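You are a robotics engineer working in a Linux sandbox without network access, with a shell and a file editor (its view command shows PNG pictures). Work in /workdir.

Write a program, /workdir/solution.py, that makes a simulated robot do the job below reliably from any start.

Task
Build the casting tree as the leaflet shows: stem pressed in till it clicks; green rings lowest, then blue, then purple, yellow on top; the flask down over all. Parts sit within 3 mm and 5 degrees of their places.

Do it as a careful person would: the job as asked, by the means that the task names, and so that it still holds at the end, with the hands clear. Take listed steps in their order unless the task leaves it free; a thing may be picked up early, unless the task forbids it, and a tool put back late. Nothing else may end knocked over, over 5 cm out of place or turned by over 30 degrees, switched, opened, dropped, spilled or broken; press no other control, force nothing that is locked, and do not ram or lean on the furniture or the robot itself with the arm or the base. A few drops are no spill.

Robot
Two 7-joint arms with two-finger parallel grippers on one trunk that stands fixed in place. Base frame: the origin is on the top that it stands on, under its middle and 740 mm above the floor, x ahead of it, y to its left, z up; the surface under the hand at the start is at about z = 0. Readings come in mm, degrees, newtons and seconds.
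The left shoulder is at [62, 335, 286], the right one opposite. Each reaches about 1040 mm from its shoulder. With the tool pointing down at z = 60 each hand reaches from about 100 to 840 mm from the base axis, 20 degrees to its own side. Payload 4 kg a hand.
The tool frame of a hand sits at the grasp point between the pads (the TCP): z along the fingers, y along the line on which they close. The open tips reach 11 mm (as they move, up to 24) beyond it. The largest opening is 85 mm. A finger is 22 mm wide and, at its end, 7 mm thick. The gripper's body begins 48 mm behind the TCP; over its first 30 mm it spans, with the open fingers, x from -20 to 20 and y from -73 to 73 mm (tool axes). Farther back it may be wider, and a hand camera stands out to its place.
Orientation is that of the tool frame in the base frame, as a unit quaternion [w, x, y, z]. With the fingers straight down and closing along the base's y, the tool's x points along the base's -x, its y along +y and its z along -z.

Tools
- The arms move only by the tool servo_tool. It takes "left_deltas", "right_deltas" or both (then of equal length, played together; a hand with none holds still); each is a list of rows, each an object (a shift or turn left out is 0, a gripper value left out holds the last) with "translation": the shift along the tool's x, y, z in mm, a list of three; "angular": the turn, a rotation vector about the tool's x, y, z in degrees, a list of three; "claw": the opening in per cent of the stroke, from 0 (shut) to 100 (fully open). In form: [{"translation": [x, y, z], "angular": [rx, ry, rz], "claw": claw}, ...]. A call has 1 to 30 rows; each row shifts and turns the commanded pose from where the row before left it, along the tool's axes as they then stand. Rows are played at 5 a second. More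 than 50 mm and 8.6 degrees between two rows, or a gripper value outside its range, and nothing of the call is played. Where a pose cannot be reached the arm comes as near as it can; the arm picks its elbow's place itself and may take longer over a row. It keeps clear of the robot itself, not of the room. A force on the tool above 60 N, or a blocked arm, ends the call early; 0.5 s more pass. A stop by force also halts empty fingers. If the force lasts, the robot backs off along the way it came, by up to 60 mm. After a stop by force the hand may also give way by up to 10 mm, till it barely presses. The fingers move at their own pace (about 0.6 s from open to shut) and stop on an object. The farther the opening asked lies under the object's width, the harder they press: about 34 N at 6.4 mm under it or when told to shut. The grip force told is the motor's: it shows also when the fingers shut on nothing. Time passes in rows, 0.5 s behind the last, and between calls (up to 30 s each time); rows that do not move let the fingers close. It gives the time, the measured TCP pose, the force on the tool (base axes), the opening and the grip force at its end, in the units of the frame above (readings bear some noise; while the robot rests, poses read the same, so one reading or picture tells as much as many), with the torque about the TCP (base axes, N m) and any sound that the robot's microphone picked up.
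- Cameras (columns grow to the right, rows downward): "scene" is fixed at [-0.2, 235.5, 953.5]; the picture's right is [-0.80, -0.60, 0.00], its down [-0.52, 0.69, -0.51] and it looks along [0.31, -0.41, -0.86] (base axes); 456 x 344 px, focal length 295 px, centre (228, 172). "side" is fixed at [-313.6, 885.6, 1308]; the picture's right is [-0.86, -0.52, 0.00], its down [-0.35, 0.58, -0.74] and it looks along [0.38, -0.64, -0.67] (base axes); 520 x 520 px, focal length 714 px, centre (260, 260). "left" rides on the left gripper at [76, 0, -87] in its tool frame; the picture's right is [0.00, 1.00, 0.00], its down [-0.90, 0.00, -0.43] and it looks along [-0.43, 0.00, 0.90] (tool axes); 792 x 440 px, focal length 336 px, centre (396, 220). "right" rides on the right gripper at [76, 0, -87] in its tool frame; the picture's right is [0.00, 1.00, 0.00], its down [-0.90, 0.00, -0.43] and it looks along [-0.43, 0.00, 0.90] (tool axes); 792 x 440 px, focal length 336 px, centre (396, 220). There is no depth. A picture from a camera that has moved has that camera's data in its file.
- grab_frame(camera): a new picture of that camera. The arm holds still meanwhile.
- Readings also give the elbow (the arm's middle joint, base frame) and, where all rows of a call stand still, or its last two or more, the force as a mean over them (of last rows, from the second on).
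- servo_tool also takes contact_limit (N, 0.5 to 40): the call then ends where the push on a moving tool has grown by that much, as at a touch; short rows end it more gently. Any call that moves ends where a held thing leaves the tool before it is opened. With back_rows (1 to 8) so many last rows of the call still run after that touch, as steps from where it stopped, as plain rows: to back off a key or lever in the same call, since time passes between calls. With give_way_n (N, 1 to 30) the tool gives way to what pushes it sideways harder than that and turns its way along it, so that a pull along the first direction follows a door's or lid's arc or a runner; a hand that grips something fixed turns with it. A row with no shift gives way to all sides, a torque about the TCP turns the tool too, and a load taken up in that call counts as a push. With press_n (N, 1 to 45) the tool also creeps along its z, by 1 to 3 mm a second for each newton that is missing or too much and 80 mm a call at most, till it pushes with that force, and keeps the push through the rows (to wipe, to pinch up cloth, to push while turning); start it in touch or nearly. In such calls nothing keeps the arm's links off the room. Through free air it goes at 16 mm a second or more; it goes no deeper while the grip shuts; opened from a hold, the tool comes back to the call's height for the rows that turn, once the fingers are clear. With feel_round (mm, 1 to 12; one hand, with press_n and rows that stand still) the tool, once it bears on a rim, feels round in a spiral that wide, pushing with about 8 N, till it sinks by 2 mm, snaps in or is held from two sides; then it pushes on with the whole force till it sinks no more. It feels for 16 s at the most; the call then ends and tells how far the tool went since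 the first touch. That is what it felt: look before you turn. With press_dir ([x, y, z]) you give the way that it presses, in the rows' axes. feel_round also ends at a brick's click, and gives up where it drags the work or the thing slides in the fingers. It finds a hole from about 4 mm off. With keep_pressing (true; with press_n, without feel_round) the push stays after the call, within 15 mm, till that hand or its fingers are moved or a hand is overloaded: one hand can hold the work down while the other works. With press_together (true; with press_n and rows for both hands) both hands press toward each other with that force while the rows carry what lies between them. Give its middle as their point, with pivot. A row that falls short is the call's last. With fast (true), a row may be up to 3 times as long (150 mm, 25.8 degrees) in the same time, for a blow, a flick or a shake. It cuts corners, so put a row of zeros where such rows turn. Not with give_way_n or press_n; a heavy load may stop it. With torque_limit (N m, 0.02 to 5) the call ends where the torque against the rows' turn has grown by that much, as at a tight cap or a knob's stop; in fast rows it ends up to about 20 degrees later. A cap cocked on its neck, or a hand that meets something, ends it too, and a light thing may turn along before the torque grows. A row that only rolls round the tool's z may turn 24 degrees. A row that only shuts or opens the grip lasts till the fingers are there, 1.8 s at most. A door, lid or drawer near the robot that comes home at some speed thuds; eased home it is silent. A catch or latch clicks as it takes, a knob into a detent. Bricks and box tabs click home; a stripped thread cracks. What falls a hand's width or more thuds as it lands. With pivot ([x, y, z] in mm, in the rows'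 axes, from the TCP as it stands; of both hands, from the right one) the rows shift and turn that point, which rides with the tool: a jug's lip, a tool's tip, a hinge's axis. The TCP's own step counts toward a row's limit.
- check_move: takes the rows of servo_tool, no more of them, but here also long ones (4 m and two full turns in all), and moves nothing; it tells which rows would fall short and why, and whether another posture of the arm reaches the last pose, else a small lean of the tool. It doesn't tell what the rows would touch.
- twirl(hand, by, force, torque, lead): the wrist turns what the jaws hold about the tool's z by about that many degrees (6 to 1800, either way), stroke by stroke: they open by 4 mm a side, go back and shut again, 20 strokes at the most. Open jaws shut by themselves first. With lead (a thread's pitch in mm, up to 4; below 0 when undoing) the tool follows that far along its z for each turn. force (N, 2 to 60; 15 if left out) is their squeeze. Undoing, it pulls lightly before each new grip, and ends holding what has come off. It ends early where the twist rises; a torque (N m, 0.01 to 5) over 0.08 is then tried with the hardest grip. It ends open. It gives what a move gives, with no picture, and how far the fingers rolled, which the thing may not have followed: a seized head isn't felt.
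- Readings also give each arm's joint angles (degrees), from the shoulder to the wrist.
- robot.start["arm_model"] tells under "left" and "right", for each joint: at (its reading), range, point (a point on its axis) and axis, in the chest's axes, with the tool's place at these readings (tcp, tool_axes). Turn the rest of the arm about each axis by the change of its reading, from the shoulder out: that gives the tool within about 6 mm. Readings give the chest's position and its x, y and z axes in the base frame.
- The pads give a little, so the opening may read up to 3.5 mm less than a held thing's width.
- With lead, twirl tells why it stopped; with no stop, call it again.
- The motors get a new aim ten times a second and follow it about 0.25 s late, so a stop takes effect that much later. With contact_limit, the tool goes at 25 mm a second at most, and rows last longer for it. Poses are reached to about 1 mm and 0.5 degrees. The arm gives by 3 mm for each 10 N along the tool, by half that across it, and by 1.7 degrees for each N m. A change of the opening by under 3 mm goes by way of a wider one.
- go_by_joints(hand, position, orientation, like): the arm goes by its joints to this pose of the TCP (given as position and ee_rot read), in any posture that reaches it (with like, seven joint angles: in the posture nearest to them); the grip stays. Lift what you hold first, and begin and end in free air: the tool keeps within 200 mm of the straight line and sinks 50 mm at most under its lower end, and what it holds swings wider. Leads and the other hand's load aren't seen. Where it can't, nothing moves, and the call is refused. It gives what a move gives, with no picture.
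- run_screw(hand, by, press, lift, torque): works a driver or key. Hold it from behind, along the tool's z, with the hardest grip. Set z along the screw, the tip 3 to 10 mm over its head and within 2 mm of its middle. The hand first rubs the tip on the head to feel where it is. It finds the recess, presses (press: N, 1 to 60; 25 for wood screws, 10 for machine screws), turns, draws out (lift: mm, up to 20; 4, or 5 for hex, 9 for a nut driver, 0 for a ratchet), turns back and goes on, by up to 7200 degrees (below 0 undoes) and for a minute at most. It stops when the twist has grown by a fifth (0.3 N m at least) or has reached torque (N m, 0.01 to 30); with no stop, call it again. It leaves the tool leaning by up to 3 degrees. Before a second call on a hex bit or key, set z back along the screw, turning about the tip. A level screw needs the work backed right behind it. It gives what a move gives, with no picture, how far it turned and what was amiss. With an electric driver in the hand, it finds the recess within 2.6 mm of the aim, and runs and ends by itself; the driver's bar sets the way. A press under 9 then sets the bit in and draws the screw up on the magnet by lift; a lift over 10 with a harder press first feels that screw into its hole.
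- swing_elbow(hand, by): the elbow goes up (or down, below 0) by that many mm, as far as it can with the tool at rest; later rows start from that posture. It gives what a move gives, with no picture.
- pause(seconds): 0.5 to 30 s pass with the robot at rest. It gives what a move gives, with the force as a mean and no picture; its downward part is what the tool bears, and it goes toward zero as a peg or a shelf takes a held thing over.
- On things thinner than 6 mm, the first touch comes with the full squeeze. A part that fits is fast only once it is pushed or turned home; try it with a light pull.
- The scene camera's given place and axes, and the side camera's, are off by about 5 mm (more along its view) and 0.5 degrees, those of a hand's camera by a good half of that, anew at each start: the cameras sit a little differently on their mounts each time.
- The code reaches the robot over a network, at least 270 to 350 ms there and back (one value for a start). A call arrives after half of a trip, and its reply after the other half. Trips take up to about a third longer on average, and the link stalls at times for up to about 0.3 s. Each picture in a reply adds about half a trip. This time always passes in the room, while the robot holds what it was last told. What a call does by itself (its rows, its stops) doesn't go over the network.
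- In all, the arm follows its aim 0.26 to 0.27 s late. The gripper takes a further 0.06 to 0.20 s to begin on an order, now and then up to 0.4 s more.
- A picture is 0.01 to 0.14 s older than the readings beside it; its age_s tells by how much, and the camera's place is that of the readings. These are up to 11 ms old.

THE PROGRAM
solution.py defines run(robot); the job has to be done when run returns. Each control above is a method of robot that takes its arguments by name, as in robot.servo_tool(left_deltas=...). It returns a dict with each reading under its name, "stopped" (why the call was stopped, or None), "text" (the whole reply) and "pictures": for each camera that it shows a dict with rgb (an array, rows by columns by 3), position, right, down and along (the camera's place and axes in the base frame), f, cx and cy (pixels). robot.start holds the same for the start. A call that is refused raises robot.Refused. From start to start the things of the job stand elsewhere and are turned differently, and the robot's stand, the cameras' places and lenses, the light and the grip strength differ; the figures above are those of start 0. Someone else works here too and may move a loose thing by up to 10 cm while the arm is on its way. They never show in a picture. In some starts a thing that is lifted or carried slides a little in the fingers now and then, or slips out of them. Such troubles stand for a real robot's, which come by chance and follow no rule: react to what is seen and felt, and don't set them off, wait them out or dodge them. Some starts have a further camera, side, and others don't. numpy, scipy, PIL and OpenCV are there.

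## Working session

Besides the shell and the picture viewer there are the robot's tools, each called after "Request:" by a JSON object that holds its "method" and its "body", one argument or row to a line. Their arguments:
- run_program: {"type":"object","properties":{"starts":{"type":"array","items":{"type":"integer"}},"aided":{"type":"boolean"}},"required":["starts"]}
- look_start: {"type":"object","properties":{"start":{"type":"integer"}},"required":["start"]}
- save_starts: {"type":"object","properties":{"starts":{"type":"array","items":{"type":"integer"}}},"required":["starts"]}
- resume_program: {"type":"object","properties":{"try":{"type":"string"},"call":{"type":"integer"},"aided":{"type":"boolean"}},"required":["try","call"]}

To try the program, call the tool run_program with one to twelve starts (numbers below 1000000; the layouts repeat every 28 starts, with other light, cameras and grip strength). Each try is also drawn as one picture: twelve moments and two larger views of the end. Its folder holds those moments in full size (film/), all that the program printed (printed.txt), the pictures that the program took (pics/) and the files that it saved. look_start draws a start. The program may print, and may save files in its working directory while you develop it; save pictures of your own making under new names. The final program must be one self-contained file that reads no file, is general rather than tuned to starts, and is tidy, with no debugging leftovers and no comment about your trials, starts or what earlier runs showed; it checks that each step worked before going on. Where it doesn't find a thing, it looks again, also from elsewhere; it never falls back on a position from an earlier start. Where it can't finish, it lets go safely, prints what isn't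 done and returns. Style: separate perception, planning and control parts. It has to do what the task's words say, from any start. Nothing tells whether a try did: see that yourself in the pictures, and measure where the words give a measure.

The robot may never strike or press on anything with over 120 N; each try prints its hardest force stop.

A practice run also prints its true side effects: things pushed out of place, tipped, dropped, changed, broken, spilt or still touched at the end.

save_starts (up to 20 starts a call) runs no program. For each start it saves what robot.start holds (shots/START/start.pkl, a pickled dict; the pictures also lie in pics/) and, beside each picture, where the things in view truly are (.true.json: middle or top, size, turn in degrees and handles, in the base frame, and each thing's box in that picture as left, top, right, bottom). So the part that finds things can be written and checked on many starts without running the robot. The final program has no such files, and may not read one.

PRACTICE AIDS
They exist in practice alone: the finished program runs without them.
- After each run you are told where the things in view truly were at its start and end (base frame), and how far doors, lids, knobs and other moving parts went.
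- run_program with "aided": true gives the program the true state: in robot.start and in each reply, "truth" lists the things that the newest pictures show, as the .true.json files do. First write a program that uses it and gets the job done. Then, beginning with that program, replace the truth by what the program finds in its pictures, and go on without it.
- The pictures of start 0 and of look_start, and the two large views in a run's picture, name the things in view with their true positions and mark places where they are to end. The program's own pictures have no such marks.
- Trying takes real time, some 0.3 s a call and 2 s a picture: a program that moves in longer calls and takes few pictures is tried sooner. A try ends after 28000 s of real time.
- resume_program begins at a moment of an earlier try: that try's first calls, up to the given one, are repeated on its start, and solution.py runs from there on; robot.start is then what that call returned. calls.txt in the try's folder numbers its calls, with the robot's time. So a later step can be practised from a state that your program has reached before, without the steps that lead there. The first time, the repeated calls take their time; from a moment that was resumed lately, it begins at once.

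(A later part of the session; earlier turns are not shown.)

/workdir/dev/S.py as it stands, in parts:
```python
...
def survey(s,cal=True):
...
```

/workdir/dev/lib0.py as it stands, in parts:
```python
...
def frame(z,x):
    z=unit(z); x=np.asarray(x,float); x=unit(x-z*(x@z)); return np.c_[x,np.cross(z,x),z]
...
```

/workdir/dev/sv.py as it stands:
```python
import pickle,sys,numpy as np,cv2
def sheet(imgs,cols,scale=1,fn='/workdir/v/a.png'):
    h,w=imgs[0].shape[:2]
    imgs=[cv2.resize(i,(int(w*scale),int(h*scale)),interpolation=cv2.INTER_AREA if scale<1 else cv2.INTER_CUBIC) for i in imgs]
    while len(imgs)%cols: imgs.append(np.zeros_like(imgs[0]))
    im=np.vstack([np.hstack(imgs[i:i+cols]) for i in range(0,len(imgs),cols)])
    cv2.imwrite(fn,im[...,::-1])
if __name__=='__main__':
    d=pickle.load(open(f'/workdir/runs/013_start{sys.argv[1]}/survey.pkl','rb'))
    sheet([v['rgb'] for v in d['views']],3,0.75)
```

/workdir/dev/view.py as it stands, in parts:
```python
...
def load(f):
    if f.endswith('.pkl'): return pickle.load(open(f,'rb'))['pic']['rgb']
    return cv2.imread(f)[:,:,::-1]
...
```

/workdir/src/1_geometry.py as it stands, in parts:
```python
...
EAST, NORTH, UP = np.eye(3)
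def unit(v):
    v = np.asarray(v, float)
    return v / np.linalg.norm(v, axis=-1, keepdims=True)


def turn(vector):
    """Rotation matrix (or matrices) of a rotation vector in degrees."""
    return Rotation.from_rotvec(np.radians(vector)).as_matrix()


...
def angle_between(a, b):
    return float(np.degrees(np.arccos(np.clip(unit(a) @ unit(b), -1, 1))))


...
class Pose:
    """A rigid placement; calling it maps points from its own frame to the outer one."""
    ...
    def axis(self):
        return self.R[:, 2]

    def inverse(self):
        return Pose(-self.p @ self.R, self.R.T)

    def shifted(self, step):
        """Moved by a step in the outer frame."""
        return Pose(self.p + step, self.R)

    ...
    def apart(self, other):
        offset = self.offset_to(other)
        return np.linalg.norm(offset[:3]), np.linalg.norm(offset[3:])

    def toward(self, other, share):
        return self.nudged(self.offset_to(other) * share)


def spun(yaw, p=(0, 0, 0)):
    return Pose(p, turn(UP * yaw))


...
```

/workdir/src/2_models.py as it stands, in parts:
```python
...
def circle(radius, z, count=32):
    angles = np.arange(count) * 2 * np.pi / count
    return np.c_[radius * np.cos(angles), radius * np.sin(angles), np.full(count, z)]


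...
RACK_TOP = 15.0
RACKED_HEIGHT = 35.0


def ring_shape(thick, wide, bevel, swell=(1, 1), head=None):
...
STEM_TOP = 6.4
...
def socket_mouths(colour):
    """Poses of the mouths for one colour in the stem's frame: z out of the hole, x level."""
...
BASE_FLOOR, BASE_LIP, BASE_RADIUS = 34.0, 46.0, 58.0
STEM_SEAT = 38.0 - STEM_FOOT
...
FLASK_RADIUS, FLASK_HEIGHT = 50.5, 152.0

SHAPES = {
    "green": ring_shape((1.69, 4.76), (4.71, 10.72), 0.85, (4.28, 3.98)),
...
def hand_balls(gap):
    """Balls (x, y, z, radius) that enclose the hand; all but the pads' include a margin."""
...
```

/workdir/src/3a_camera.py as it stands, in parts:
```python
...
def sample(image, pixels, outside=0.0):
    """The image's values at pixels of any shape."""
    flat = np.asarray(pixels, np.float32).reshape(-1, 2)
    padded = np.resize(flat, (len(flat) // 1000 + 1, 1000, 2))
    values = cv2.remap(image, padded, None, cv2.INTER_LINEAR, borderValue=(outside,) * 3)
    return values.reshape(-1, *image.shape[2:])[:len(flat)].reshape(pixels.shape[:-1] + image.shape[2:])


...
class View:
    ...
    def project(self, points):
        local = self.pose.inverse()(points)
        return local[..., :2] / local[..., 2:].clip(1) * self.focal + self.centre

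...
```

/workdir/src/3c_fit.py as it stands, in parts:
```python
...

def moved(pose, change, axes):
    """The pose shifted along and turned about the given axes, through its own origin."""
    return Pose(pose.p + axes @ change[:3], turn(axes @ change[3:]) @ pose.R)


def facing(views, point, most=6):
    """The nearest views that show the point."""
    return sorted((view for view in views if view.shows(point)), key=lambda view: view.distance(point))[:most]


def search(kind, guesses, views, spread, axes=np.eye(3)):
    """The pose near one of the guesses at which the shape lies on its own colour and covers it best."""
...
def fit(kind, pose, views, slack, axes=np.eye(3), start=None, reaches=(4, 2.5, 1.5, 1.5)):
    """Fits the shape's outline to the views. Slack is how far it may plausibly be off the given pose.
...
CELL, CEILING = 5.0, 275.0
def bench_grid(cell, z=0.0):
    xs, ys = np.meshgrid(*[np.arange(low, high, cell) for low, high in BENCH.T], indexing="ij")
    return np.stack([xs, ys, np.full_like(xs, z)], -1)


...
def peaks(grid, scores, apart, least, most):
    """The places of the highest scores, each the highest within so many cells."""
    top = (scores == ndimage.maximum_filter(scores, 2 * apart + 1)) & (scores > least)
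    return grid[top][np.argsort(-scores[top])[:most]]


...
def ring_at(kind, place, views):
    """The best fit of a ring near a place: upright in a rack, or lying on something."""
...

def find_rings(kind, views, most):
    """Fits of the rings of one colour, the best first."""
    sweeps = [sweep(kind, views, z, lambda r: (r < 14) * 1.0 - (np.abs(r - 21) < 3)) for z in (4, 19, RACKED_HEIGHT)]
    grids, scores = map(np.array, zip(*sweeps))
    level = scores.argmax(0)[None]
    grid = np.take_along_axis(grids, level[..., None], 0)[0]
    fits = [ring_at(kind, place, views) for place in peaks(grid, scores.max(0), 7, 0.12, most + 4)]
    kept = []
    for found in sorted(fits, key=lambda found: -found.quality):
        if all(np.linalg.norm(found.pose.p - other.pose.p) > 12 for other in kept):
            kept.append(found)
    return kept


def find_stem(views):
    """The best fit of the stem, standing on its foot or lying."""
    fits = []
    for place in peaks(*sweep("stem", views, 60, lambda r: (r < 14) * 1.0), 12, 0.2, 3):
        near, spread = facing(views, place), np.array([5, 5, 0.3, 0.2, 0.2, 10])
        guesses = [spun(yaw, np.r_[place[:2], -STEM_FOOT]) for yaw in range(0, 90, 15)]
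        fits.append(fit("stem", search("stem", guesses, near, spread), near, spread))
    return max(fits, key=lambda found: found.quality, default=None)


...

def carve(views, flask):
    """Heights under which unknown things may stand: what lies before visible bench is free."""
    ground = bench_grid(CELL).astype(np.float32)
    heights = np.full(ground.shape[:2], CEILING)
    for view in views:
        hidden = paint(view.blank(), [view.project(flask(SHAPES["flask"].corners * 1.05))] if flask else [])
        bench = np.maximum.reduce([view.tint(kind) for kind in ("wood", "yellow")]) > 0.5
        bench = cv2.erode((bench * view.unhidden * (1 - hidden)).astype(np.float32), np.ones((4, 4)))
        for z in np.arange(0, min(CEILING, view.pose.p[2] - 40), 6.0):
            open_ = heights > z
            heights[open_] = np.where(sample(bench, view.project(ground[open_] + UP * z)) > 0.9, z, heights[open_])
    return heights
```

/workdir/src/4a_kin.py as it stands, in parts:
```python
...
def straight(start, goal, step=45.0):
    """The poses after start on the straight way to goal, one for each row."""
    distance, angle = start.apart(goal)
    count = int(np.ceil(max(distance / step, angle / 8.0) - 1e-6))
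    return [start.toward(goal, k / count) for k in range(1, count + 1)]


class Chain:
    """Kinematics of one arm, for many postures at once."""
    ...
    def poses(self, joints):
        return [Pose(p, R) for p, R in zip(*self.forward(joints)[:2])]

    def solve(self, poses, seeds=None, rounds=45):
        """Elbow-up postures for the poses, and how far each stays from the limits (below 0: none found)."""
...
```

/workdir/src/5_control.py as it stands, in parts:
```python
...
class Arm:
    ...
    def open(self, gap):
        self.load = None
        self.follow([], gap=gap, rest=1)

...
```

```bash
cd /workdir; cat > src/3d_bench.py <<'E'
# ======================================================================================
# Perception: what is known about the bench
# ======================================================================================

class Thing:
    """A part of the job. Its place is "loose", "held" or "built" (where it belongs)."""

    def __init__(self, kind, pose, place="loose"):
        self.kind, self.pose, self.place = kind, pose, place

    @property
    def skin(self):
        return self.pose(SHAPES[self.kind].skin)

    @property
    def lying(self):
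        return self.pose.axis[2] < 0.55


class Bench:
    """The things that have been found, and the heights of whatever else stands around."""

    def __init__(self):
        self.things, self.heights = [], None

    def all(self, kind, place=None):
        return [thing for thing in self.things if thing.kind == kind and place in (None, thing.place)]

    def one(self, kind):
        return next(iter(self.all(kind)), None)

    def missing(self):
        return [kind for kind, count in COUNTS.items() if len(self.all(kind)) < count]

    def take_stock(self, views):
        """Finds anew all that is neither built in nor held."""
        self.things = [thing for thing in self.things if thing.place != "loose"]
        for kind in self.missing():
            wanted = COUNTS[kind] - len(self.all(kind))
            fits = find_rings(kind, views, wanted) if kind in RINGS else FINDERS[kind](views)
            fits = [found for found in fits if found.quality > (0.25 if kind in RINGS else 0.4)]
            self.things += [Thing(kind, found.pose, "built" if kind == "base" else "loose") for found in fits[:wanted]]
        flask = self.one("flask")
        self.heights = ndimage.grey_closing(carve(views, flask and flask.pose), 3)
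        ground = bench_grid(CELL)[..., :2]
        shoulders = np.linalg.norm(np.abs(ground) - [50, 320], axis=-1) < 130
        self.heights[shoulders] = self.heights[shoulders].clip(0, RACK_TOP + 1)
        for thing in self.things:
            self.clear_under(thing)

    def clear_under(self, thing):
        """Takes a known thing out of the heights, as its own shape describes it better."""
        if thing.place == "held":
            return
        skin = thing.skin
        if thing.kind in RINGS:
            racked = not thing.lying and abs(thing.pose.p[2] - RACKED_HEIGHT) < 4
            spots, reach, level = (thing.pose.p[None], 80, RACK_TOP + 1) if racked else (skin, 9, skin[:, 2].min())
            level = min(level, RACK_TOP + 1) * (level > 5)
        else:
            spots, reach, level = np.r_[skin, np.linspace(skin.mean(0), skin[::7], 6).reshape(-1, 3)], 16, 0
        near = cKDTree(spots[:, :2]).query(bench_grid(CELL)[..., :2], distance_upper_bound=reach)[0] < reach
        near &= (self.heights < skin[:, 2].max() + 80) | (thing.kind == "flask")
        self.heights[near] = self.heights[near].clip(0, level)


E
python3 - <<'E'
p='src/2_models.py'; s=open(p).read()
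s=s.replace('''SHAPES = {''','''RINGS = ("green", "blue", "purple", "yellow")
COUNTS = {"base": 1, "stem": 1, "green": 4, "blue": 4, "purple": 4, "yellow": 1, "flask": 1}
SHAPES = {''')
open(p,'w').write(s)
p='src/3c_fit.py'; s=open(p).read()
s=s.replace("return max(fits, key=lambda found: found.quality, default=None)","return best_first(fits)")
s=s.replace("for found in sorted(fits, key=lambda found: -found.quality):","for found in best_first(fits):")
s=s.replace('''def moved(pose''','''def best_first(fits):
    return sorted(fits, key=lambda found: -found.quality)


def moved(pose''')
s=s.replace('''def carve(''','''FINDERS = {"base": find_base, "stem": find_stem, "flask": find_flask}


def carve(''')
open(p,'w').write(s)
E
cat > src/4b_plan.py <<'E'
def tool_centres(poses, balls):
    return np.array([pose(balls[:, :3]) for pose in poses])


def load_balls(kind, hold):
    """Balls on a held thing, in the tool frame."""
    skin = SHAPES[kind].skin
    size = SHAPES[kind].radius / 6
    points = skin[np.unique(np.round(skin / size), axis=0, return_index=True)[1]]
    return np.c_[hold(points), np.full(len(points), size / 3)]


class Scene:
    """The obstacles, apart from one thing that is being handled."""

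    def __init__(self, bench, handled=None):
        self.heights = bench.heights
        ground, lowest = bench_grid(CELL), ndimage.minimum_filter(bench.heights, 3)
        clouds = [ground[(lowest < z) & (z < self.heights)] + UP * z for z in np.arange(3, CEILING, 6)]
        clouds.append((ground + UP * self.heights[..., None])[self.heights > 0])
        points = np.concatenate(clouds + [thing.skin for thing in bench.things
                                          if thing is not handled and thing.place != "held"])
        self.floor, self.spot = 0.0, np.zeros(3)
        if handled is not None and handled.lying and handled.place == "loose":
            self.floor, self.spot = max(0.0, handled.skin[:, 2].min()), handled.pose.p
            points = points[(np.linalg.norm(points - self.spot, axis=1) > 45) | (points[:, 2] > self.floor + 2.5)]
        self.points = cKDTree(points)

    def clearance(self, poses, balls, most=16.0):
        """The least room around the balls at each tool pose. Fingertips may come close to what they pick from."""
        centres, radii = tool_centres(poses, balls), balls[:, 3]
        room = np.empty(centres.shape[:2])
        for group in (radii < 8, (radii >= 8) & (radii < 20), radii >= 20):
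            reach = most + radii[group].max(initial=0)
            room[:, group] = self.points.query(centres[:, group], distance_upper_bound=reach)[0] - radii[group]
        cells = np.round((centres[..., :2] - BENCH[0]) / CELL).astype(int).clip(0, np.array(self.heights.shape) - 1)
        room[centres[..., 2] < self.heights[cells[..., 0], cells[..., 1]] - 3] = -9
        floor = np.where(np.linalg.norm(centres - self.spot, axis=-1) < 45, self.floor, 0)
        room = np.minimum(room, (centres[..., 2] - radii - floor) * np.where(radii < 4, 6, 1) + (radii < 4) * 6)
        return room.min(1).clip(None, most)

    def room_along(self, ways, balls):
        """The least clearance on each of several equally long lists of poses."""
        room = np.full(len(ways), 16.0)
        for stage in zip(*ways):
            open_ = np.flatnonzero(room > LEAST_ROOM)
            if len(open_):
                room[open_] = np.minimum(room[open_], self.clearance([stage[i] for i in open_], balls))
        return room


LEAST_ROOM = 0.8
HANGING = turn(unit([1, 1, 0]) * 180)
WIDTHS = {"stem": 9.5, "green": 22.8, "blue": 22.7, "purple": 22.2, "yellow": 22.8, "flask": 4.0}
OPENINGS = {"stem": 24.0, "green": 31.0, "blue": 31.0, "purple": 31.0, "yellow": 31.0, "flask": 20.0}
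STANDOFFS = {"stem": 34.0, "green": 30.0, "blue": 30.0, "purple": 30.0, "yellow": 30.0, "flask": 172.0}
HOVER = 45.0

Grip = namedtuple("Grip", "pose hold cost")
Plan = namedtuple("Plan", "arm grip target cost")


def alike(kind, pose):
    """The poses in which a thing looks and fits the same."""
    return [pose @ spun(yaw) for yaw in range(0, 360, {"stem": 90, "flask": 15}.get(kind, 180))]


def backed(tool, distance):
    return tool.shifted(-distance * tool.axis)


def grips(thing):
    """Ways to hold a thing: one of its alike poses, that pose in the tool frame, and what speaks against it."""
    found = []
    for pose in alike(thing.kind, thing.pose):
        if thing.kind == "flask":
            found += [Grip(pose, Pose([0, side * (FLASK_RADIUS - 1), -depth], HANGING), cost)
                      for side in (1, -1) for depth, cost in ((4, 0), (-3, 0.5))]
        elif thing.kind == "stem":
            leans = (45, 60, 75, 90) if thing.lying else (0, 15, -12, 30, 45)
            found += [Grip(pose, Pose([0, 0, 17.5], turn(NORTH * lean) @ HANGING @ turn(UP * yaw)), abs(lean) / 15)
                      for lean in leans for yaw in (0, 22.5, 45, 67.5)]
        elif thing.lying:
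            height = pose.p[2] - thing.skin[:, 2].min()
            for lean in (35, 45, 55, 65, 75, 90, 105, 120, -70, -80, -90, -105, -120):
                R = turn(NORTH * lean) @ HANGING
                down = -R @ pose.R[2] * [1, 0, 1]
                corner = np.array([6 * np.clip(4 * down[0], -1, 1), 0, 18.8])
                found.append(Grip(pose, Pose(corner + down * max(0, 5.8 - height), R), (lean < 0) + 0.3))
        else:
            found += [Grip(pose, Pose([x, 0, z], turn(NORTH * lean) @ HANGING),
                           ((lean - 22) / 22) ** 2 + abs(x) / 12 + (z - 17) / 8)
                      for lean in (2, 12, 22, 32, 42, 55, 70) for x, z in ((0, 17), (0, 19.5), (4.5, 19), (-4.5, 19))]
    return found


def way_out(thing):
    """The step that takes a thing clear of where it stands."""
    return UP * 30 if thing.lying or thing.kind not in RINGS else thing.pose.axis * 24


def pick_way(thing, grip):
    tool = grip.pose @ grip.hold.inverse()
    hover = backed(tool, HOVER)
    lifted = tool.shifted(way_out(thing))
    return [tool, backed(tool, 10), backed(tool, 25), hover, tool.toward(lifted, 0.5), lifted, hover.shifted(UP * 40)]


def place_way(kind, hold, target):
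    tool = target @ hold.inverse()
    before = tool.shifted(approach(kind, target))
    return [tool, backed(tool, 10), backed(tool, 25), backed(tool, HOVER), tool.toward(before, 0.5), before,
            before.shifted(UP * 40)]


def approach(kind, target):
    """The step from a target out to where the way in begins."""
    return (target.axis if target.axis[2] > 0.55 else UP) * STANDOFFS[kind]


def way_costs(scene, ways, kind, arms):
    """For each arm and way, what speaks against it: little room, a leaning tool, joints near their limits."""
    costs = np.full((len(arms), len(ways)), np.inf)
    leans = np.array([angle_between(way[0].axis, -UP) for way in ways])
    chosen = np.flatnonzero(leans < 96)
    balls = np.r_[hand_balls(OPENINGS[kind]), hand_balls(WIDTHS[kind])[:15], hand_balls(WIDTHS[kind])[:15] * [1, -1, 1, 1]]
    room = scene.room_along([ways[i] for i in chosen], balls)
    chosen, room = chosen[room > LEAST_ROOM], room[room > LEAST_ROOM]
    for row, arm in zip(costs, arms if len(chosen) else []):
        joints, slack = arm.chain.solve([ways[i][0] for i in chosen])
        for stage in (3, -1):
            others, more = arm.chain.solve([ways[i][stage] for i in chosen], joints, 14)
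            slack = np.minimum(slack, np.where(np.abs(others - joints).max(1) < 120, more, -1))
        aside = np.array([max(0, -arm.side * ways[i][0].p[1] - 100) for i in chosen])
        row[chosen] = np.where(slack > 3, 7 / room + 10 / slack.clip(1) + (leans[chosen] / 45) ** 2 + aside / 150, np.inf)
    return costs


def plan_transfer(bench, thing, targets, arms, options=None):
    """The best arm, grip and target for moving a thing, or None. Targets are (pose, cost).

    Options, where given, are the grips that are already taken, so that only the target is chosen.
    """
    scene = Scene(bench, thing)
    if options:
        first = np.zeros((len(arms), len(options)))
    else:
        options = grips(thing)
        first = way_costs(scene, [pick_way(thing, grip) for grip in options], thing.kind, arms)
        first += [grip.cost for grip in options]
        first += [[0.0 if arm.busy else 0.5] for arm in arms]
    keys = [np.r_[grip.hold.p, grip.hold.R.ravel()].round(2).tobytes() for grip in options]
    holds = {key: grip.hold for key, grip, cost in zip(keys, options, first.min(0)) if np.isfinite(cost)}
    ends = [(key, pose, cost) for key in holds for target, cost in targets for pose in alike(thing.kind, target)]
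    if not ends:
        return None
    second = way_costs(scene, [place_way(thing.kind, holds[key], pose) for key, pose, _ in ends], thing.kind, arms)
    second += [cost for *_, cost in ends]
    same = np.array(keys, object)[:, None] == np.array([key for key, *_ in ends], object)
    total = np.where(same, first[:, :, None] + second[:, None], np.inf)
    a, g, e = np.unravel_index(total.argmin(), total.shape)
    return Plan(arms[a], options[g], ends[e][1], total[a, g, e]) if np.isfinite(total.min()) else None


def plan_route(scene, chain, joints, start, goal, balls, step):
    """Rows from start to goal: up, across by way of the joints, and down, no higher than need be."""
    final, slack = chain.solve([goal])
    for height in (0, 110, 160, 210, 260, 310, 345, 380, 420) if slack[0] > 0 else ():
        over = [pose.shifted(UP * max(0, height - pose.p[2])) for pose in (start, goal)]
        ends, slack = chain.solve(over, np.array([joints, final[0]]), 25)
        if slack.min() < 0:
            continue
        dense, across = chain.poses(np.linspace(*ends, 150)), [over[0]]
        for pose, after in zip(dense[1:], dense[2:]):
            distance, angle = across[-1].apart(after)
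            if distance > step or angle > 7.5:
                across.append(pose)
        corners = [start] + across + [over[1], goal]
        rows = [row for a, b in zip(corners, corners[1:]) for row in straight(a, b, step + 2)]
        if scene is None:
            if height > CEILING + 50:
                return rows
            continue
        fine = [row for a, b in zip(corners, corners[1:]) for row in straight(a, b, 12)] or [goal]
        free = np.array([min(np.linalg.norm((row.p - end.p)[:2]) + 3 * row.apart(end)[1] for end in (start, goal))
                         for row in fine])
        least = min(scene.clearance([start, goal], balls).min(), 2.0) - 1
        if np.all(scene.clearance(fine, balls, 25) >= np.minimum(least + 0.4 * free, 22)):
            return rows
    return None


E
cat > dev/t9.py <<'E'
from S import *
class FakeArm:
    def __init__(s,st,n): s.name=n; s.side=1 if n=='left' else -1; s.chain=Chain(st['arm_model'][n],st['chest position'],s.side); s.busy=False
def bench_of(s):
    V,T,st=survey(s); fn=f'/workdir/dev/bench{s}.pkl'; b=Bench()
    if os.path.exists(fn):
        th,b.heights=pickle.load(open(fn,'rb')); b.things=[Thing(k,Pose(p,R),pl) for k,p,R,pl in th]
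    else:
        b.take_stock(V); pickle.dump(([(t.kind,t.pose.p,t.pose.R,t.place) for t in b.things],b.heights),open(fn,'wb'))
    return b,st
def lean(h): return round(np.degrees(np.arctan2(-h.axis[0],-h.axis[2])))
if __name__=='__main__':
  for s in map(int,sys.argv[1:]):
    b,st=bench_of(s); arms=[FakeArm(st,n) for n in('left','right')]; t0=time.time(); print(s,'missing',b.missing(),end=' ')
    base=b.one('base').pose; tree=base@Pose(UP*STEM_SEAT)
    for kind in list(COUNTS)[1:]:
        tg={'stem':[tree],'flask':[base@Pose(UP*186)]}.get(kind) or [tree@m@Pose(UP*20) for m in socket_mouths(kind)]
        print('\n  ',kind,end=' ')
        for th in b.all(kind):
            p=plan_transfer(b,th,[(t,0) for t in tg],arms)
            if p is None: print('NONE',end=' | '); th.pose=tg.pop(); th.place='built'; continue
            sc=Scene(b,th); ba=hand_balls(OPENINGS[kind]); w1=pick_way(th,p.grip); w2=place_way(kind,p.grip.hold,p.target); r=sc.room_along([w1,w2],ba)
            q=p.arm.chain.solve([w1[5]])[0][0]; th.place='held'; ro=plan_route(Scene(b,th),p.arm.chain,q,w1[5],w2[5],np.r_[hand_balls(WIDTHS[kind]),load_balls(kind,p.grip.hold)],45)
            print(f"{p.arm.name[0]} c{p.cost:.1f} g{lean(p.grip.hold)} {p.grip.hold.p[0]:.0f},{p.grip.hold.p[2]:.0f} t{angle_between(w2[0].axis,-UP):.0f} r{r[0]:.0f},{r[1]:.0f} h{max(x.p[2] for x in ro) if ro else -1:.0f}",end=' | ')
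            for a in arms: a.busy=a is p.arm
            tg=[t for t in tg if np.linalg.norm(t.p-p.target.p)>1]; th.pose=p.target; th.place='built'
    print(round(time.time()-t0))
E
cd dev; export OMP_NUM_THREADS=1 OPENBLAS_NUM_THREADS=1; python3 t9.py 2 3 6 > /tmp/a 2>&1 & python3 t9.py 7 8 10 >/tmp/b 2>&1; wait; cat /tmp/a /tmp/b
```

```text
2 missing [] 
   stem r c2.0 g0 0,18 t1 r16,16 h212 | 
   green r c4.5 g22 0,20 t18 r3,8 h263 | r c5.2 g22 4,19 t20 r3,12 h160 | r c3.4 g22 0,17 t19 r7,8 h210 | l c3.7 g22 0,17 t19 r11,8 h210 | 
   blue l c4.3 g22 0,20 t20 r4,8 h160 | r c5.2 g22 0,20 t19 r4,8 h211 | r c4.9 g22 4,19 t18 r3,10 h260 | l c3.7 g22 4,19 t20 r13,10 h210 | 
   purple r c5.8 g2 -4,19 t38 r4,12 h210 | r c3.7 g22 0,20 t20 r4,14 h260 | r c5.4 g12 4,19 t29 r3,12 h262 | NONE | 
   yellow NONE | 
   flask r c1.8 g0 0,-4 t1 r16,11 h380 | 31
3 missing [] 
   stem l c1.9 g0 0,18 t0 r16,16 h211 | 
   green l c4.9 g32 4,19 t9 r3,11 h260 | l c5.6 g22 4,19 t19 r2,12 h160 | l c5.1 g22 4,19 t19 r3,12 h160 | r c3.4 g22 4,19 t19 r14,12 h260 | 
   blue r c5.2 g22 0,20 t19 r3,8 h161 | r c4.7 g22 4,19 t19 r4,10 h210 | l c3.5 g22 4,19 t19 r13,10 h210 | l c3.0 g22 4,19 t19 r14,10 h267 | 
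   purple l c4.6 g22 0,20 t19 r4,14 h270 | l c4.1 g22 0,20 t19 r4,14 h188 | l c4.4 g22 0,20 t19 r4,10 h260 | l c3.2 g22 0,17 t19 r10,9 h260 | 
   yellow r c6.7 g55 -6,19 t55 r6,11 h346 | 
   flask r c1.7 g0 0,-4 t0 r16,11 h380 | 33
6 missing [] 
   stem l c1.8 g0 0,18 t0 r16,16 h210 | 
   green r c5.8 g22 0,20 t19 r3,8 h260 | r c4.5 g22 0,20 t19 r3,8 h134 | r c3.5 g22 4,19 t19 r14,12 h210 | r c4.1 g32 4,19 t9 r13,11 h210 | 
   blue r c4.3 g22 4,19 t19 r4,10 h210 | r c5.2 g22 0,20 t19 r4,8 h213 | r c4.8 g22 0,20 t19 r4,8 h260 | r c3.2 g22 4,19 t19 r14,10 h213 | 
   purple r c4.5 g12 4,19 t29 r4,12 h210 | r c3.7 g32 0,20 t9 r5,14 h260 | l c5.4 g22 0,20 t19 r4,10 h260 | l c3.3 g22 0,17 t19 r10,9 h210 | 
   yellow l c8.8 g75 0,19 t75 r2,11 h260 | 
   flask r c2.2 g0 0,-4 t0 r16,11 h380 | 33
7 missing [] 
   stem l c1.8 g0 0,18 t0 r16,16 h211 | 
   green l c4.8 g22 0,20 t19 r3,8 h260 | l c6.3 g32 4,19 t9 r2,11 h160 | r c3.6 g22 4,19 t19 r14,12 h210 | r c3.6 g22 4,19 t19 r15,12 h260 | 
   blue l c5.2 g32 4,19 t9 r4,10 h210 | l c5.2 g22 4,19 t19 r3,10 h263 | l c4.7 g22 4,19 t19 r3,10 h210 | l c3.2 g22 4,19 t19 r14,10 h210 | 
   purple l c4.3 g22 0,20 t19 r3,14 h210 | l c5.5 g22 4,19 t19 r3,13 h260 | l c3.8 g22 0,17 t19 r10,9 h210 | r c3.3 g22 0,17 t19 r9,9 h260 | 
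   yellow NONE | 
   flask r c1.8 g0 0,-4 t0 r16,11 h380 | 34
8 missing [] 
   stem r c1.9 g0 0,18 t0 r16,16 h210 | 
   green r c5.2 g22 0,20 t19 r3,8 h133 | l c5.2 g22 4,19 t19 r3,12 h260 | l c3.1 g12 0,17 t29 r11,8 h210 | NONE | 
   blue l c4.3 g22 0,20 t19 r4,8 h210 | l c5.0 g22 4,19 t19 r3,10 h158 | l c4.8 g32 0,20 t9 r4,7 h260 | l c8.6 g32 -4,19 t9 r8,1 h210 | 
   purple l c4.5 g22 0,20 t19 r4,14 h260 | l c4.9 g22 0,20 t19 r4,14 h215 | l c3.9 g22 0,17 t19 r11,9 h287 | r c3.4 g22 0,17 t19 r10,9 h260 | 
   yellow NONE | 
   flask r c1.7 g0 0,-4 t0 r16,11 h383 | 30
10 missing [] 
   stem r c1.9 g0 0,18 t1 r16,16 h210 | 
   green r c5.6 g12 4,19 t29 r3,12 h160 | r c5.2 g22 4,19 t19 r3,12 h264 | r c3.4 g22 4,19 t18 r14,12 h210 | l c3.7 g22 4,19 t20 r13,12 h260 | 
   blue l c4.8 g22 4,19 t19 r3,10 h211 | l c5.0 g12 0,20 t30 r4,8 h269 | l c3.1 g22 4,19 t19 r14,10 h210 | l c3.2 g22 4,19 t18 r13,10 h159 | 
   purple l c4.7 g22 0,20 t20 r3,14 h210 | l c4.8 g22 0,20 t18 r4,14 h260 | r c3.7 g32 0,17 t9 r10,9 h260 | l c3.9 g22 0,17 t19 r10,9 h210 | 
   yellow NONE | 
   flask l c1.9 g0 0,-4 t1 r16,11 h394 | 31
```

```bash
cd /workdir/dev; export OMP_NUM_THREADS=1 OPENBLAS_NUM_THREADS=1; cat > t10.py <<'E'
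from t9 import *
for s in map(int,sys.argv[1:]):
    b,st=bench_of(s); arms=[FakeArm(st,n) for n in('left','right')]
    base=b.one('base').pose; tree=base@Pose(UP*STEM_SEAT); b.one('stem').pose=tree
    for kind in RINGS[:3]:
        for th,m in zip(b.all(kind),socket_mouths(kind)): th.pose=tree@m@Pose(UP*20); th.place='built'
    th=b.one('yellow'); sc=Scene(b,th); G=grips(th); print(s,'yellow',th.pose.p.round(),th.pose.axis,'base',base.p.round(),'flask',b.one('flask').pose.p.round())
    W=[pick_way(th,g) for g in G]; room=sc.room_along(W,hand_balls(31)); c=way_costs(sc,W,'yellow',arms)
    print('  pick',' '.join(f"{lean(g.hold)}:{r:.0f}{'L' if np.isfinite(a) else ''}{'R' if np.isfinite(d) else ''}" for g,r,a,d in zip(G,room,*c) if r>0))
    o=[]
    for g in G[:13]:
        W=[place_way('yellow',g.hold,tree@spun(y,UP*(STEM_TOP+20))) for y in range(0,360,30)]; c=way_costs(sc,W,'yellow',arms)
        o.append(f"{lean(g.hold)}:"+''.join('.LRB'[int(np.isfinite(a))+2*int(np.isfinite(d))] for a,d in zip(*c)))
    print('  place',*[x for x in o if x[-12:]!='.'*12])
E
python3 t10.py 2 7 8 10 6 3 > /tmp/a 2>&1 & python3 t10.py 11 12 18 23 25 27 >/tmp/b 2>&1; wait; cat /tmp/a /tmp/b
```

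```text
2 yellow [ 453. -198.    5.] [ 0.04 -0.99  0.12] base [ 350. -151.   -1.] flask [ 329. -510.  152.]
  pick 
  place 35:BBBLLLRRRBBB 45:BBBLL.RR..BB 55:BRBLL.RR...L 65:BRBLL.RR...L 75:LR.LL.RR...L 90:LR.LL..R...L -70:RR...LBRBLL. -80:RR...LLR.LL. -90:.R...LLR.LL.
7 yellow [  34. -134.    4.] [-0.96  0.26  0.07] base [300.  -0.  -1.] flask [ 385. -258.  151.]
  pick 
  place 35:BBBBBBBBBBBB 45:BRRBLLBRRBLL 55:.RRBLL.RR..L 65:.RR.LL.RR..L 75:..R.L......L 90:..R.L....... -70:.RR..L.RR.LL -80:.RR..L..R.L. -90:..R.....R.L.
8 yellow [226.  -2.   3.] [-0.98  0.16  0.09] base [350. -50.  -1.] flask [ 441. -128.  152.]
  pick 
  place 35:BBBBBBBRRBBB 45:BRBBLLRRRBLL 55:LRRBLLR...LL 65:LRR.L.R....L 75:LRR.L.R....L 90:LRR.L.R....L -70:.R...L.RR.L. -80:.....L.RR.L. -90:.....L.RR.L.
10 yellow [121.  10.   4.] [ 0.93 -0.33  0.17] base [299.   0.  -1.] flask [ 390. -183.  152.]
  pick 
  place 35:BBBBBLBBBBBB 45:BRRBLLBRRBLL 55:.RRBLL..RBLL 65:.RR.LL.....L 75:..R.L......L 90:..R.L......L -70:.R...L.RR.LL -80:.....L..R.L. -90:.....L..R.L.
6 yellow [354.  29.  10.] [-0.48 -0.84  0.25] base [349. -50.  -1.] flask [ 433. -306.  152.]
  pick 75:2LR 90:0 -90:0
  place 35:BBBBBBBRRBBB 45:BBBBLLRRR.LL 55:LRRBLLRRR..L 65:LRR.L.RR...L 75:LRR.L......L 90:LRR.L......L -70:.R...L.RR.L. -80:.R...L.RR.L. -90:.....L.RR.L.
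3 yellow [ 594. -280.    5.] [-0.4  -0.91  0.12] base [349. -50.  -1.] flask [ 415. -383.  152.]
  pick 55:6R -70:6R -80:4R
  place 35:BBBBBBBRRBBB 45:BRBBLLRRR.LL 55:LRRBLLRRR..L 65:LRR.L.RR...L 75:LRR.L.RR...L 90:LRR.L..R...L -70:.R...L.RR.L. -80:.R...L.RR.L. -90:.R...L.RR.L.
11 yellow [477. -45.   4.] [-0.22  0.97  0.14] base [349. -51.  -1.] flask [ 410. -186.  152.]
  pick 
  place 35:BBBBBBBRRBBB 45:BRBBLLRRR.LL 55:LRRBLL.RR.LL 65:LRR.L......L 75:LRR.L......L 90:LRR.L......L -70:.R...L.RR.L. -80:.....L.RR.L. -90:.....L.RR.L.
12 yellow [ 453. -207.    5.] [ 0.83 -0.56  0.09] base [ 349. -149.   -1.] flask [ 551. -448.  151.]
  pick -80:1 -90:4
  place 35:BBBLLLRRRRBB 45:BBBLL.RRR.BB 55:BBBLL.RR..LL 65:BRBLL.RR...L 75:BRBLL..R...L 90:LRBLL......L -70:RR...LBRBLL. -80:RR...LLRBLL. -90:R....LLRBLL.
18 yellow [317.  21.   7.] [-0.88 -0.46  0.09] base [249. -50.  -1.] flask [ 337. -398.  151.]
  pick 
  place 35:BB..LLLBBBBB 45:BR.BLL.RRBBB 55:RR..LL.RR.LL 65:.R..L..R...L 75:.R..L..R...L 90:....L..R...L -70:.R...L.R..L. -80:.R...L.R..L. -90:.R........L.
23 yellow [159. -38.   4.] [-0.24  0.96  0.16] base [299.   1.  -1.] flask [ 496. -352.  152.]
  pick 
  place 35:BBBBBBBBBBBB 45:BRRBLLBRRBLL 55:.RRBLL.RR..L 65:.RR.LL.R...L 75:..R.L..R...L 90:..R.L......L -70:.R...L.RR.LL -80:.R...L..R.L. -90:.....L..R.L.
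25 yellow [ 436. -192.    6.] [-0.9   0.44  0.04] base [349. -51.  -1.] flask [ 446. -291.  152.]
  pick 35:0 45:1 55:3LR 65:4LR 75:4LR -70:4LR -80:0
  place 35:BBBBBBBRRBBB 45:BRBBLLRRR.LL 55:LRRBLLRRR..L 65:LRR.L.RR...L 75:LRR.L......L 90:LRR.L......L -70:.R...L.RR.L. -80:.R...L.RR.L. -90:.....L.RR.L.
27 yellow [ 170. -257.    5.] [0.92 0.35 0.16] base [349.  50.  -1.] flask [ 438. -111.  152.]
  pick 35:5LR 45:5LR 55:6LR 65:6L 75:6L 90:6L 105:6L 120:5L -70:6L -80:6L -90:6L -105:6L -120:5L
  place 35:BBBBBBBBBBLL 45:LRRBBLBRR.LL 55:LRRBLLR.R..L 65:L.R.LLR....L 75:L.R.LL.....L 90:L.R.LL.....L -70:.R...L..R.LL -80:.....L..R.LL -90:.....L..R.LL
```

```bash
cd /workdir; python3 - <<'E'
p='src/2_models.py'; s=open(p).read()
s=s.replace('''RACKED_HEIGHT = 35.0
''','''RACKED_HEIGHT = 35.0
LYING = {"green": (85.5, 4.3), "blue": (90.0, 3.4), "purple": (88.0, 3.0), "yellow": (83.4, 5.5)}  # tilt, height
''')
open(p,'w').write(s)
p='src/3c_fit.py'; s=open(p).read()
a=s.index("def lying("); b=s.index("def find_rings")
s=s[:a]+'''def ring_at(kind, place, views, reach=4.0):
    """The best fit of a ring near a place: upright in a rack, lying flat, or propped on something."""
    tilt, height = LYING[kind]
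    level = min((0, RACK_TOP, BASE_FLOOR), key=lambda z: abs(z + height - place[2]))
    flat = [spun(yaw, np.r_[place[:2], level + height]) @ Pose(R=turn(EAST * tilt)) for yaw in range(0, 360, 20)]
    trials = [(flat, [reach, reach, 0.4, 0.5, 0.5, 12], 0.06), (flat, [reach, reach, 4, 10, 10, 12], 0)]
    if place[2] > RACK_TOP + 10:
        upright = [spun(yaw, np.r_[place[:2], RACKED_HEIGHT]) for yaw in range(0, 180, 20)]
        trials.insert(0, (upright, [reach, reach, 0.4, 0.4, 0.4, 12], 0.12))
    scored = []
    for guesses, spread, bonus in trials:
        start = search(kind, guesses, views, np.array(spread) * [1, 1, 0.5, 0.5, 0.5, 1])
        found = fit(kind, start, views, spread, reaches=(2.5, 1.5, 1.5))
        scored.append((found.quality + bonus, found))
        if found.quality > 0.6:
            break
    return max(scored, key=lambda entry: entry[0])[1]


'''+s[b:]
s=s.replace("fits = [ring_at(kind, place, views) for place in peaks(grid, scores.max(0), 7, 0.12, most + 4)]",
"places = peaks(grid, scores.max(0), 7, max(0.1, 0.45 * np.median(scores.max(0).ravel().max())), most + 3)\n    fits = [ring_at(kind, place, facing(views, place)) for place in places]")
s=s.replace("max(0.1, 0.45 * np.median(scores.max(0).ravel().max()))","0.12")
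open(p,'w').write(s)
p='src/4b_plan.py'; s=open(p).read()
s=s.replace("max(0.0, handled.skin[:, 2].min()), handled.pose.p","handled.skin[:, 2].min(), handled.pose.p")
s=s.replace("points[:, 2] > self.floor + 2.5","points[:, 2] > self.floor + 3")
open(p,'w').write(s)
E
cd dev; rm bench*.pkl; export OMP_NUM_THREADS=1 OPENBLAS_NUM_THREADS=1;  python3 t10.py 2 7 8 10 6 3 > /tmp/a 2>&1 & python3 t10.py 11 12 18 23 25 27 >/tmp/b 2>&1; wait; cat /tmp/a /tmp/b | grep -v place
```

```text
2 yellow [ 453. -198.    5.] [ 0.04 -0.99  0.12] base [ 350. -151.   -1.] flask [ 329. -510.  152.]
  pick 
7 yellow [  33. -134.    2.] [-0.97  0.23 -0.  ] base [300.  -0.  -1.] flask [ 385. -258.  151.]
  pick 35:6LR 45:6LR 55:8LR 65:8LR 75:8L 90:8L 105:8L 120:8L -70:8L -80:8L -90:8L -105:8L -120:8L
8 yellow [227.  -1.   5.] [-0.98  0.18  0.12] base [350. -50.  -1.] flask [ 441. -128.  152.]
  pick 55:7LR 65:7LR 75:4LR -70:7LR -80:7LR -90:7LR
10 yellow [122.  10.   5.] [ 0.94 -0.33  0.12] base [299.   0.  -1.] flask [ 390. -183.  152.]
  pick 55:7LR 65:7LR 75:7LR 90:0 -70:7LR -80:7LR -90:7LR
6 yellow [354.  29.  10.] [-0.48 -0.84  0.25] base [349. -50.  -1.] flask [ 433. -306.  152.]
  pick 
3 yellow [ 593. -280.    5.] [-0.4  -0.91  0.11] base [349. -50.  -1.] flask [ 415. -383.  152.]
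  pick 55:7R -70:7R -80:4R
11 yellow [477. -45.   5.] [-0.21  0.97  0.11] base [349. -51.  -1.] flask [ 410. -186.  152.]
  pick 
12 yellow [ 453. -207.    5.] [ 0.83 -0.55  0.11] base [ 349. -149.   -1.] flask [ 551. -448.  151.]
  pick 65:2R -80:1LR -90:4LR
18 yellow [317.  21.   6.] [-0.87 -0.49  0.06] base [249. -50.  -1.] flask [ 337. -398.  151.]
  pick 
23 yellow [159. -38.   5.] [-0.25  0.96  0.12] base [299.   1.  -1.] flask [ 496. -352.  152.]
  pick -70:0
25 yellow [ 436. -192.    5.] [-0.88  0.46  0.11] base [349. -51.  -1.] flask [ 446. -291.  152.]
  pick 35:4LR 45:7LR 55:7LR 65:7LR 75:0 -70:5LR
27 yellow [ 170. -257.    5.] [0.93 0.34 0.12] base [349.  50.  -1.] flask [ 438. -111.  152.]
  pick 35:6LR 45:7LR 55:7LR 65:7L 75:7L 90:7L 105:7L 120:7L -70:7L -80:7L -90:7L -105:7L -120:7L
```

```bash
cd /workdir/dev; export OMP_NUM_THREADS=1 OPENBLAS_NUM_THREADS=1; cat > t11.py <<'E'
from t9 import *
out=[]; out2=[]
for s in (2,6,11,18,23,12):
    b,st=bench_of(s); V,T,_=survey(s)
    base=b.one('base').pose; tree=base@Pose(UP*STEM_SEAT); b.one('stem').pose=tree
    for kind in RINGS[:3]:
        for th,m in zip(b.all(kind),socket_mouths(kind)): th.pose=tree@m@Pose(UP*20); th.place='built'
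    th=b.one('yellow'); sc=Scene(b,th); G=grips(th); print(s)
    for g in G:
        w=pick_way(th,g)
        if lean(g.hold) in(65,90,-90) and w[0].axis[2]<0:
            B=hand_balls(31); c=w[0](B[:,:3]); d,i=sc.points.query(c); k=np.argmin(d-B[:,3]); print('   ',lean(g.hold),round((d-B[:,3])[k],1),B[k],sc.points.data[i[k]].round())
    c=th.pose.p; S_=300; ij=np.mgrid[:S_,:S_].transpose(1,2,0); P=np.dstack([c[0]+(150-ij[...,0])*.8,c[1]+(150-ij[...,1])*.8,0*ij[...,0]])
    v=facing(V,c)[0]; out.append(sample(v.image,v.project(P)).astype(np.uint8))
    H=sample(b.heights.astype(np.float32),((P[...,:2]-BENCH[0])/CELL)[...,::-1]); im=np.ascontiguousarray(cv2.applyColorMap((H/150*255).clip(0,255).astype(np.uint8),cv2.COLORMAP_TURBO)[...,::-1])
    for t in b.things:
        for p in t.skin: cv2.circle(im,(int(150-(p[1]-c[1])/.8),int(150-(p[0]-c[0])/.8)),0,(255,255,255))
    out2.append(im)
sheet(out+out2,6)
E
python3 t11.py
```

```text
2
    65 -3.2 [ -7.    56.27 -65.43  13.  ] [ 520. -225.   87.]
    90 -2.1 [ -7.    56.27 -65.43  13.  ] [ 520. -195.   93.]
    -90 -2.1 [  7.   -56.27 -65.43  13.  ] [ 520. -195.   93.]
6
    65 -0.8 [-45.   9. -91.  17.] [318. -23. 100.]
    90 2.7 [-7.4  18.8  13.15  3.6 ] [360.   7.  26.]
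    -90 2.7 [  7.4  -18.8   13.15   3.6 ] [360.   7.  26.]
11
    65 -5.6 [  7.   -56.27 -65.43  13.  ] [535. -20.  87.]
    90 -10.3 [  7.   -56.27 -65.43  13.  ] [535. -45.  87.]
    -90 -10.3 [ -7.    56.27 -65.43  13.  ] [535. -45.  87.]
18
    65 -8.0 [ -45.    9. -112.   17.] [238. -17. 119.]
    90 15.7 [  7.   -43.13 -37.02  13.  ] [320.  90.  51.]
    -90 -7.5 [ 81.   0. -99.  25.] [245. -12. 125.]
23
    65 -0.3 [-7.4  18.8  19.55  3.6 ] [140. -45.   3.]
    90 -0.3 [ 7.4  18.8  19.55  3.6 ] [140. -45.   3.]
    -90 -0.3 [ -7.4  -18.8   19.55   3.6 ] [140. -45.   3.]
12
    65 1.8 [   0.    0. -280.   44.] [ 570. -255.  275.]
    90 -24.2 [ 81.   0. -99.  25.] [ 377. -157.  113.]
    -90 8.9 [-45.   9. -91.  17.] [ 380. -177.  100.]
```

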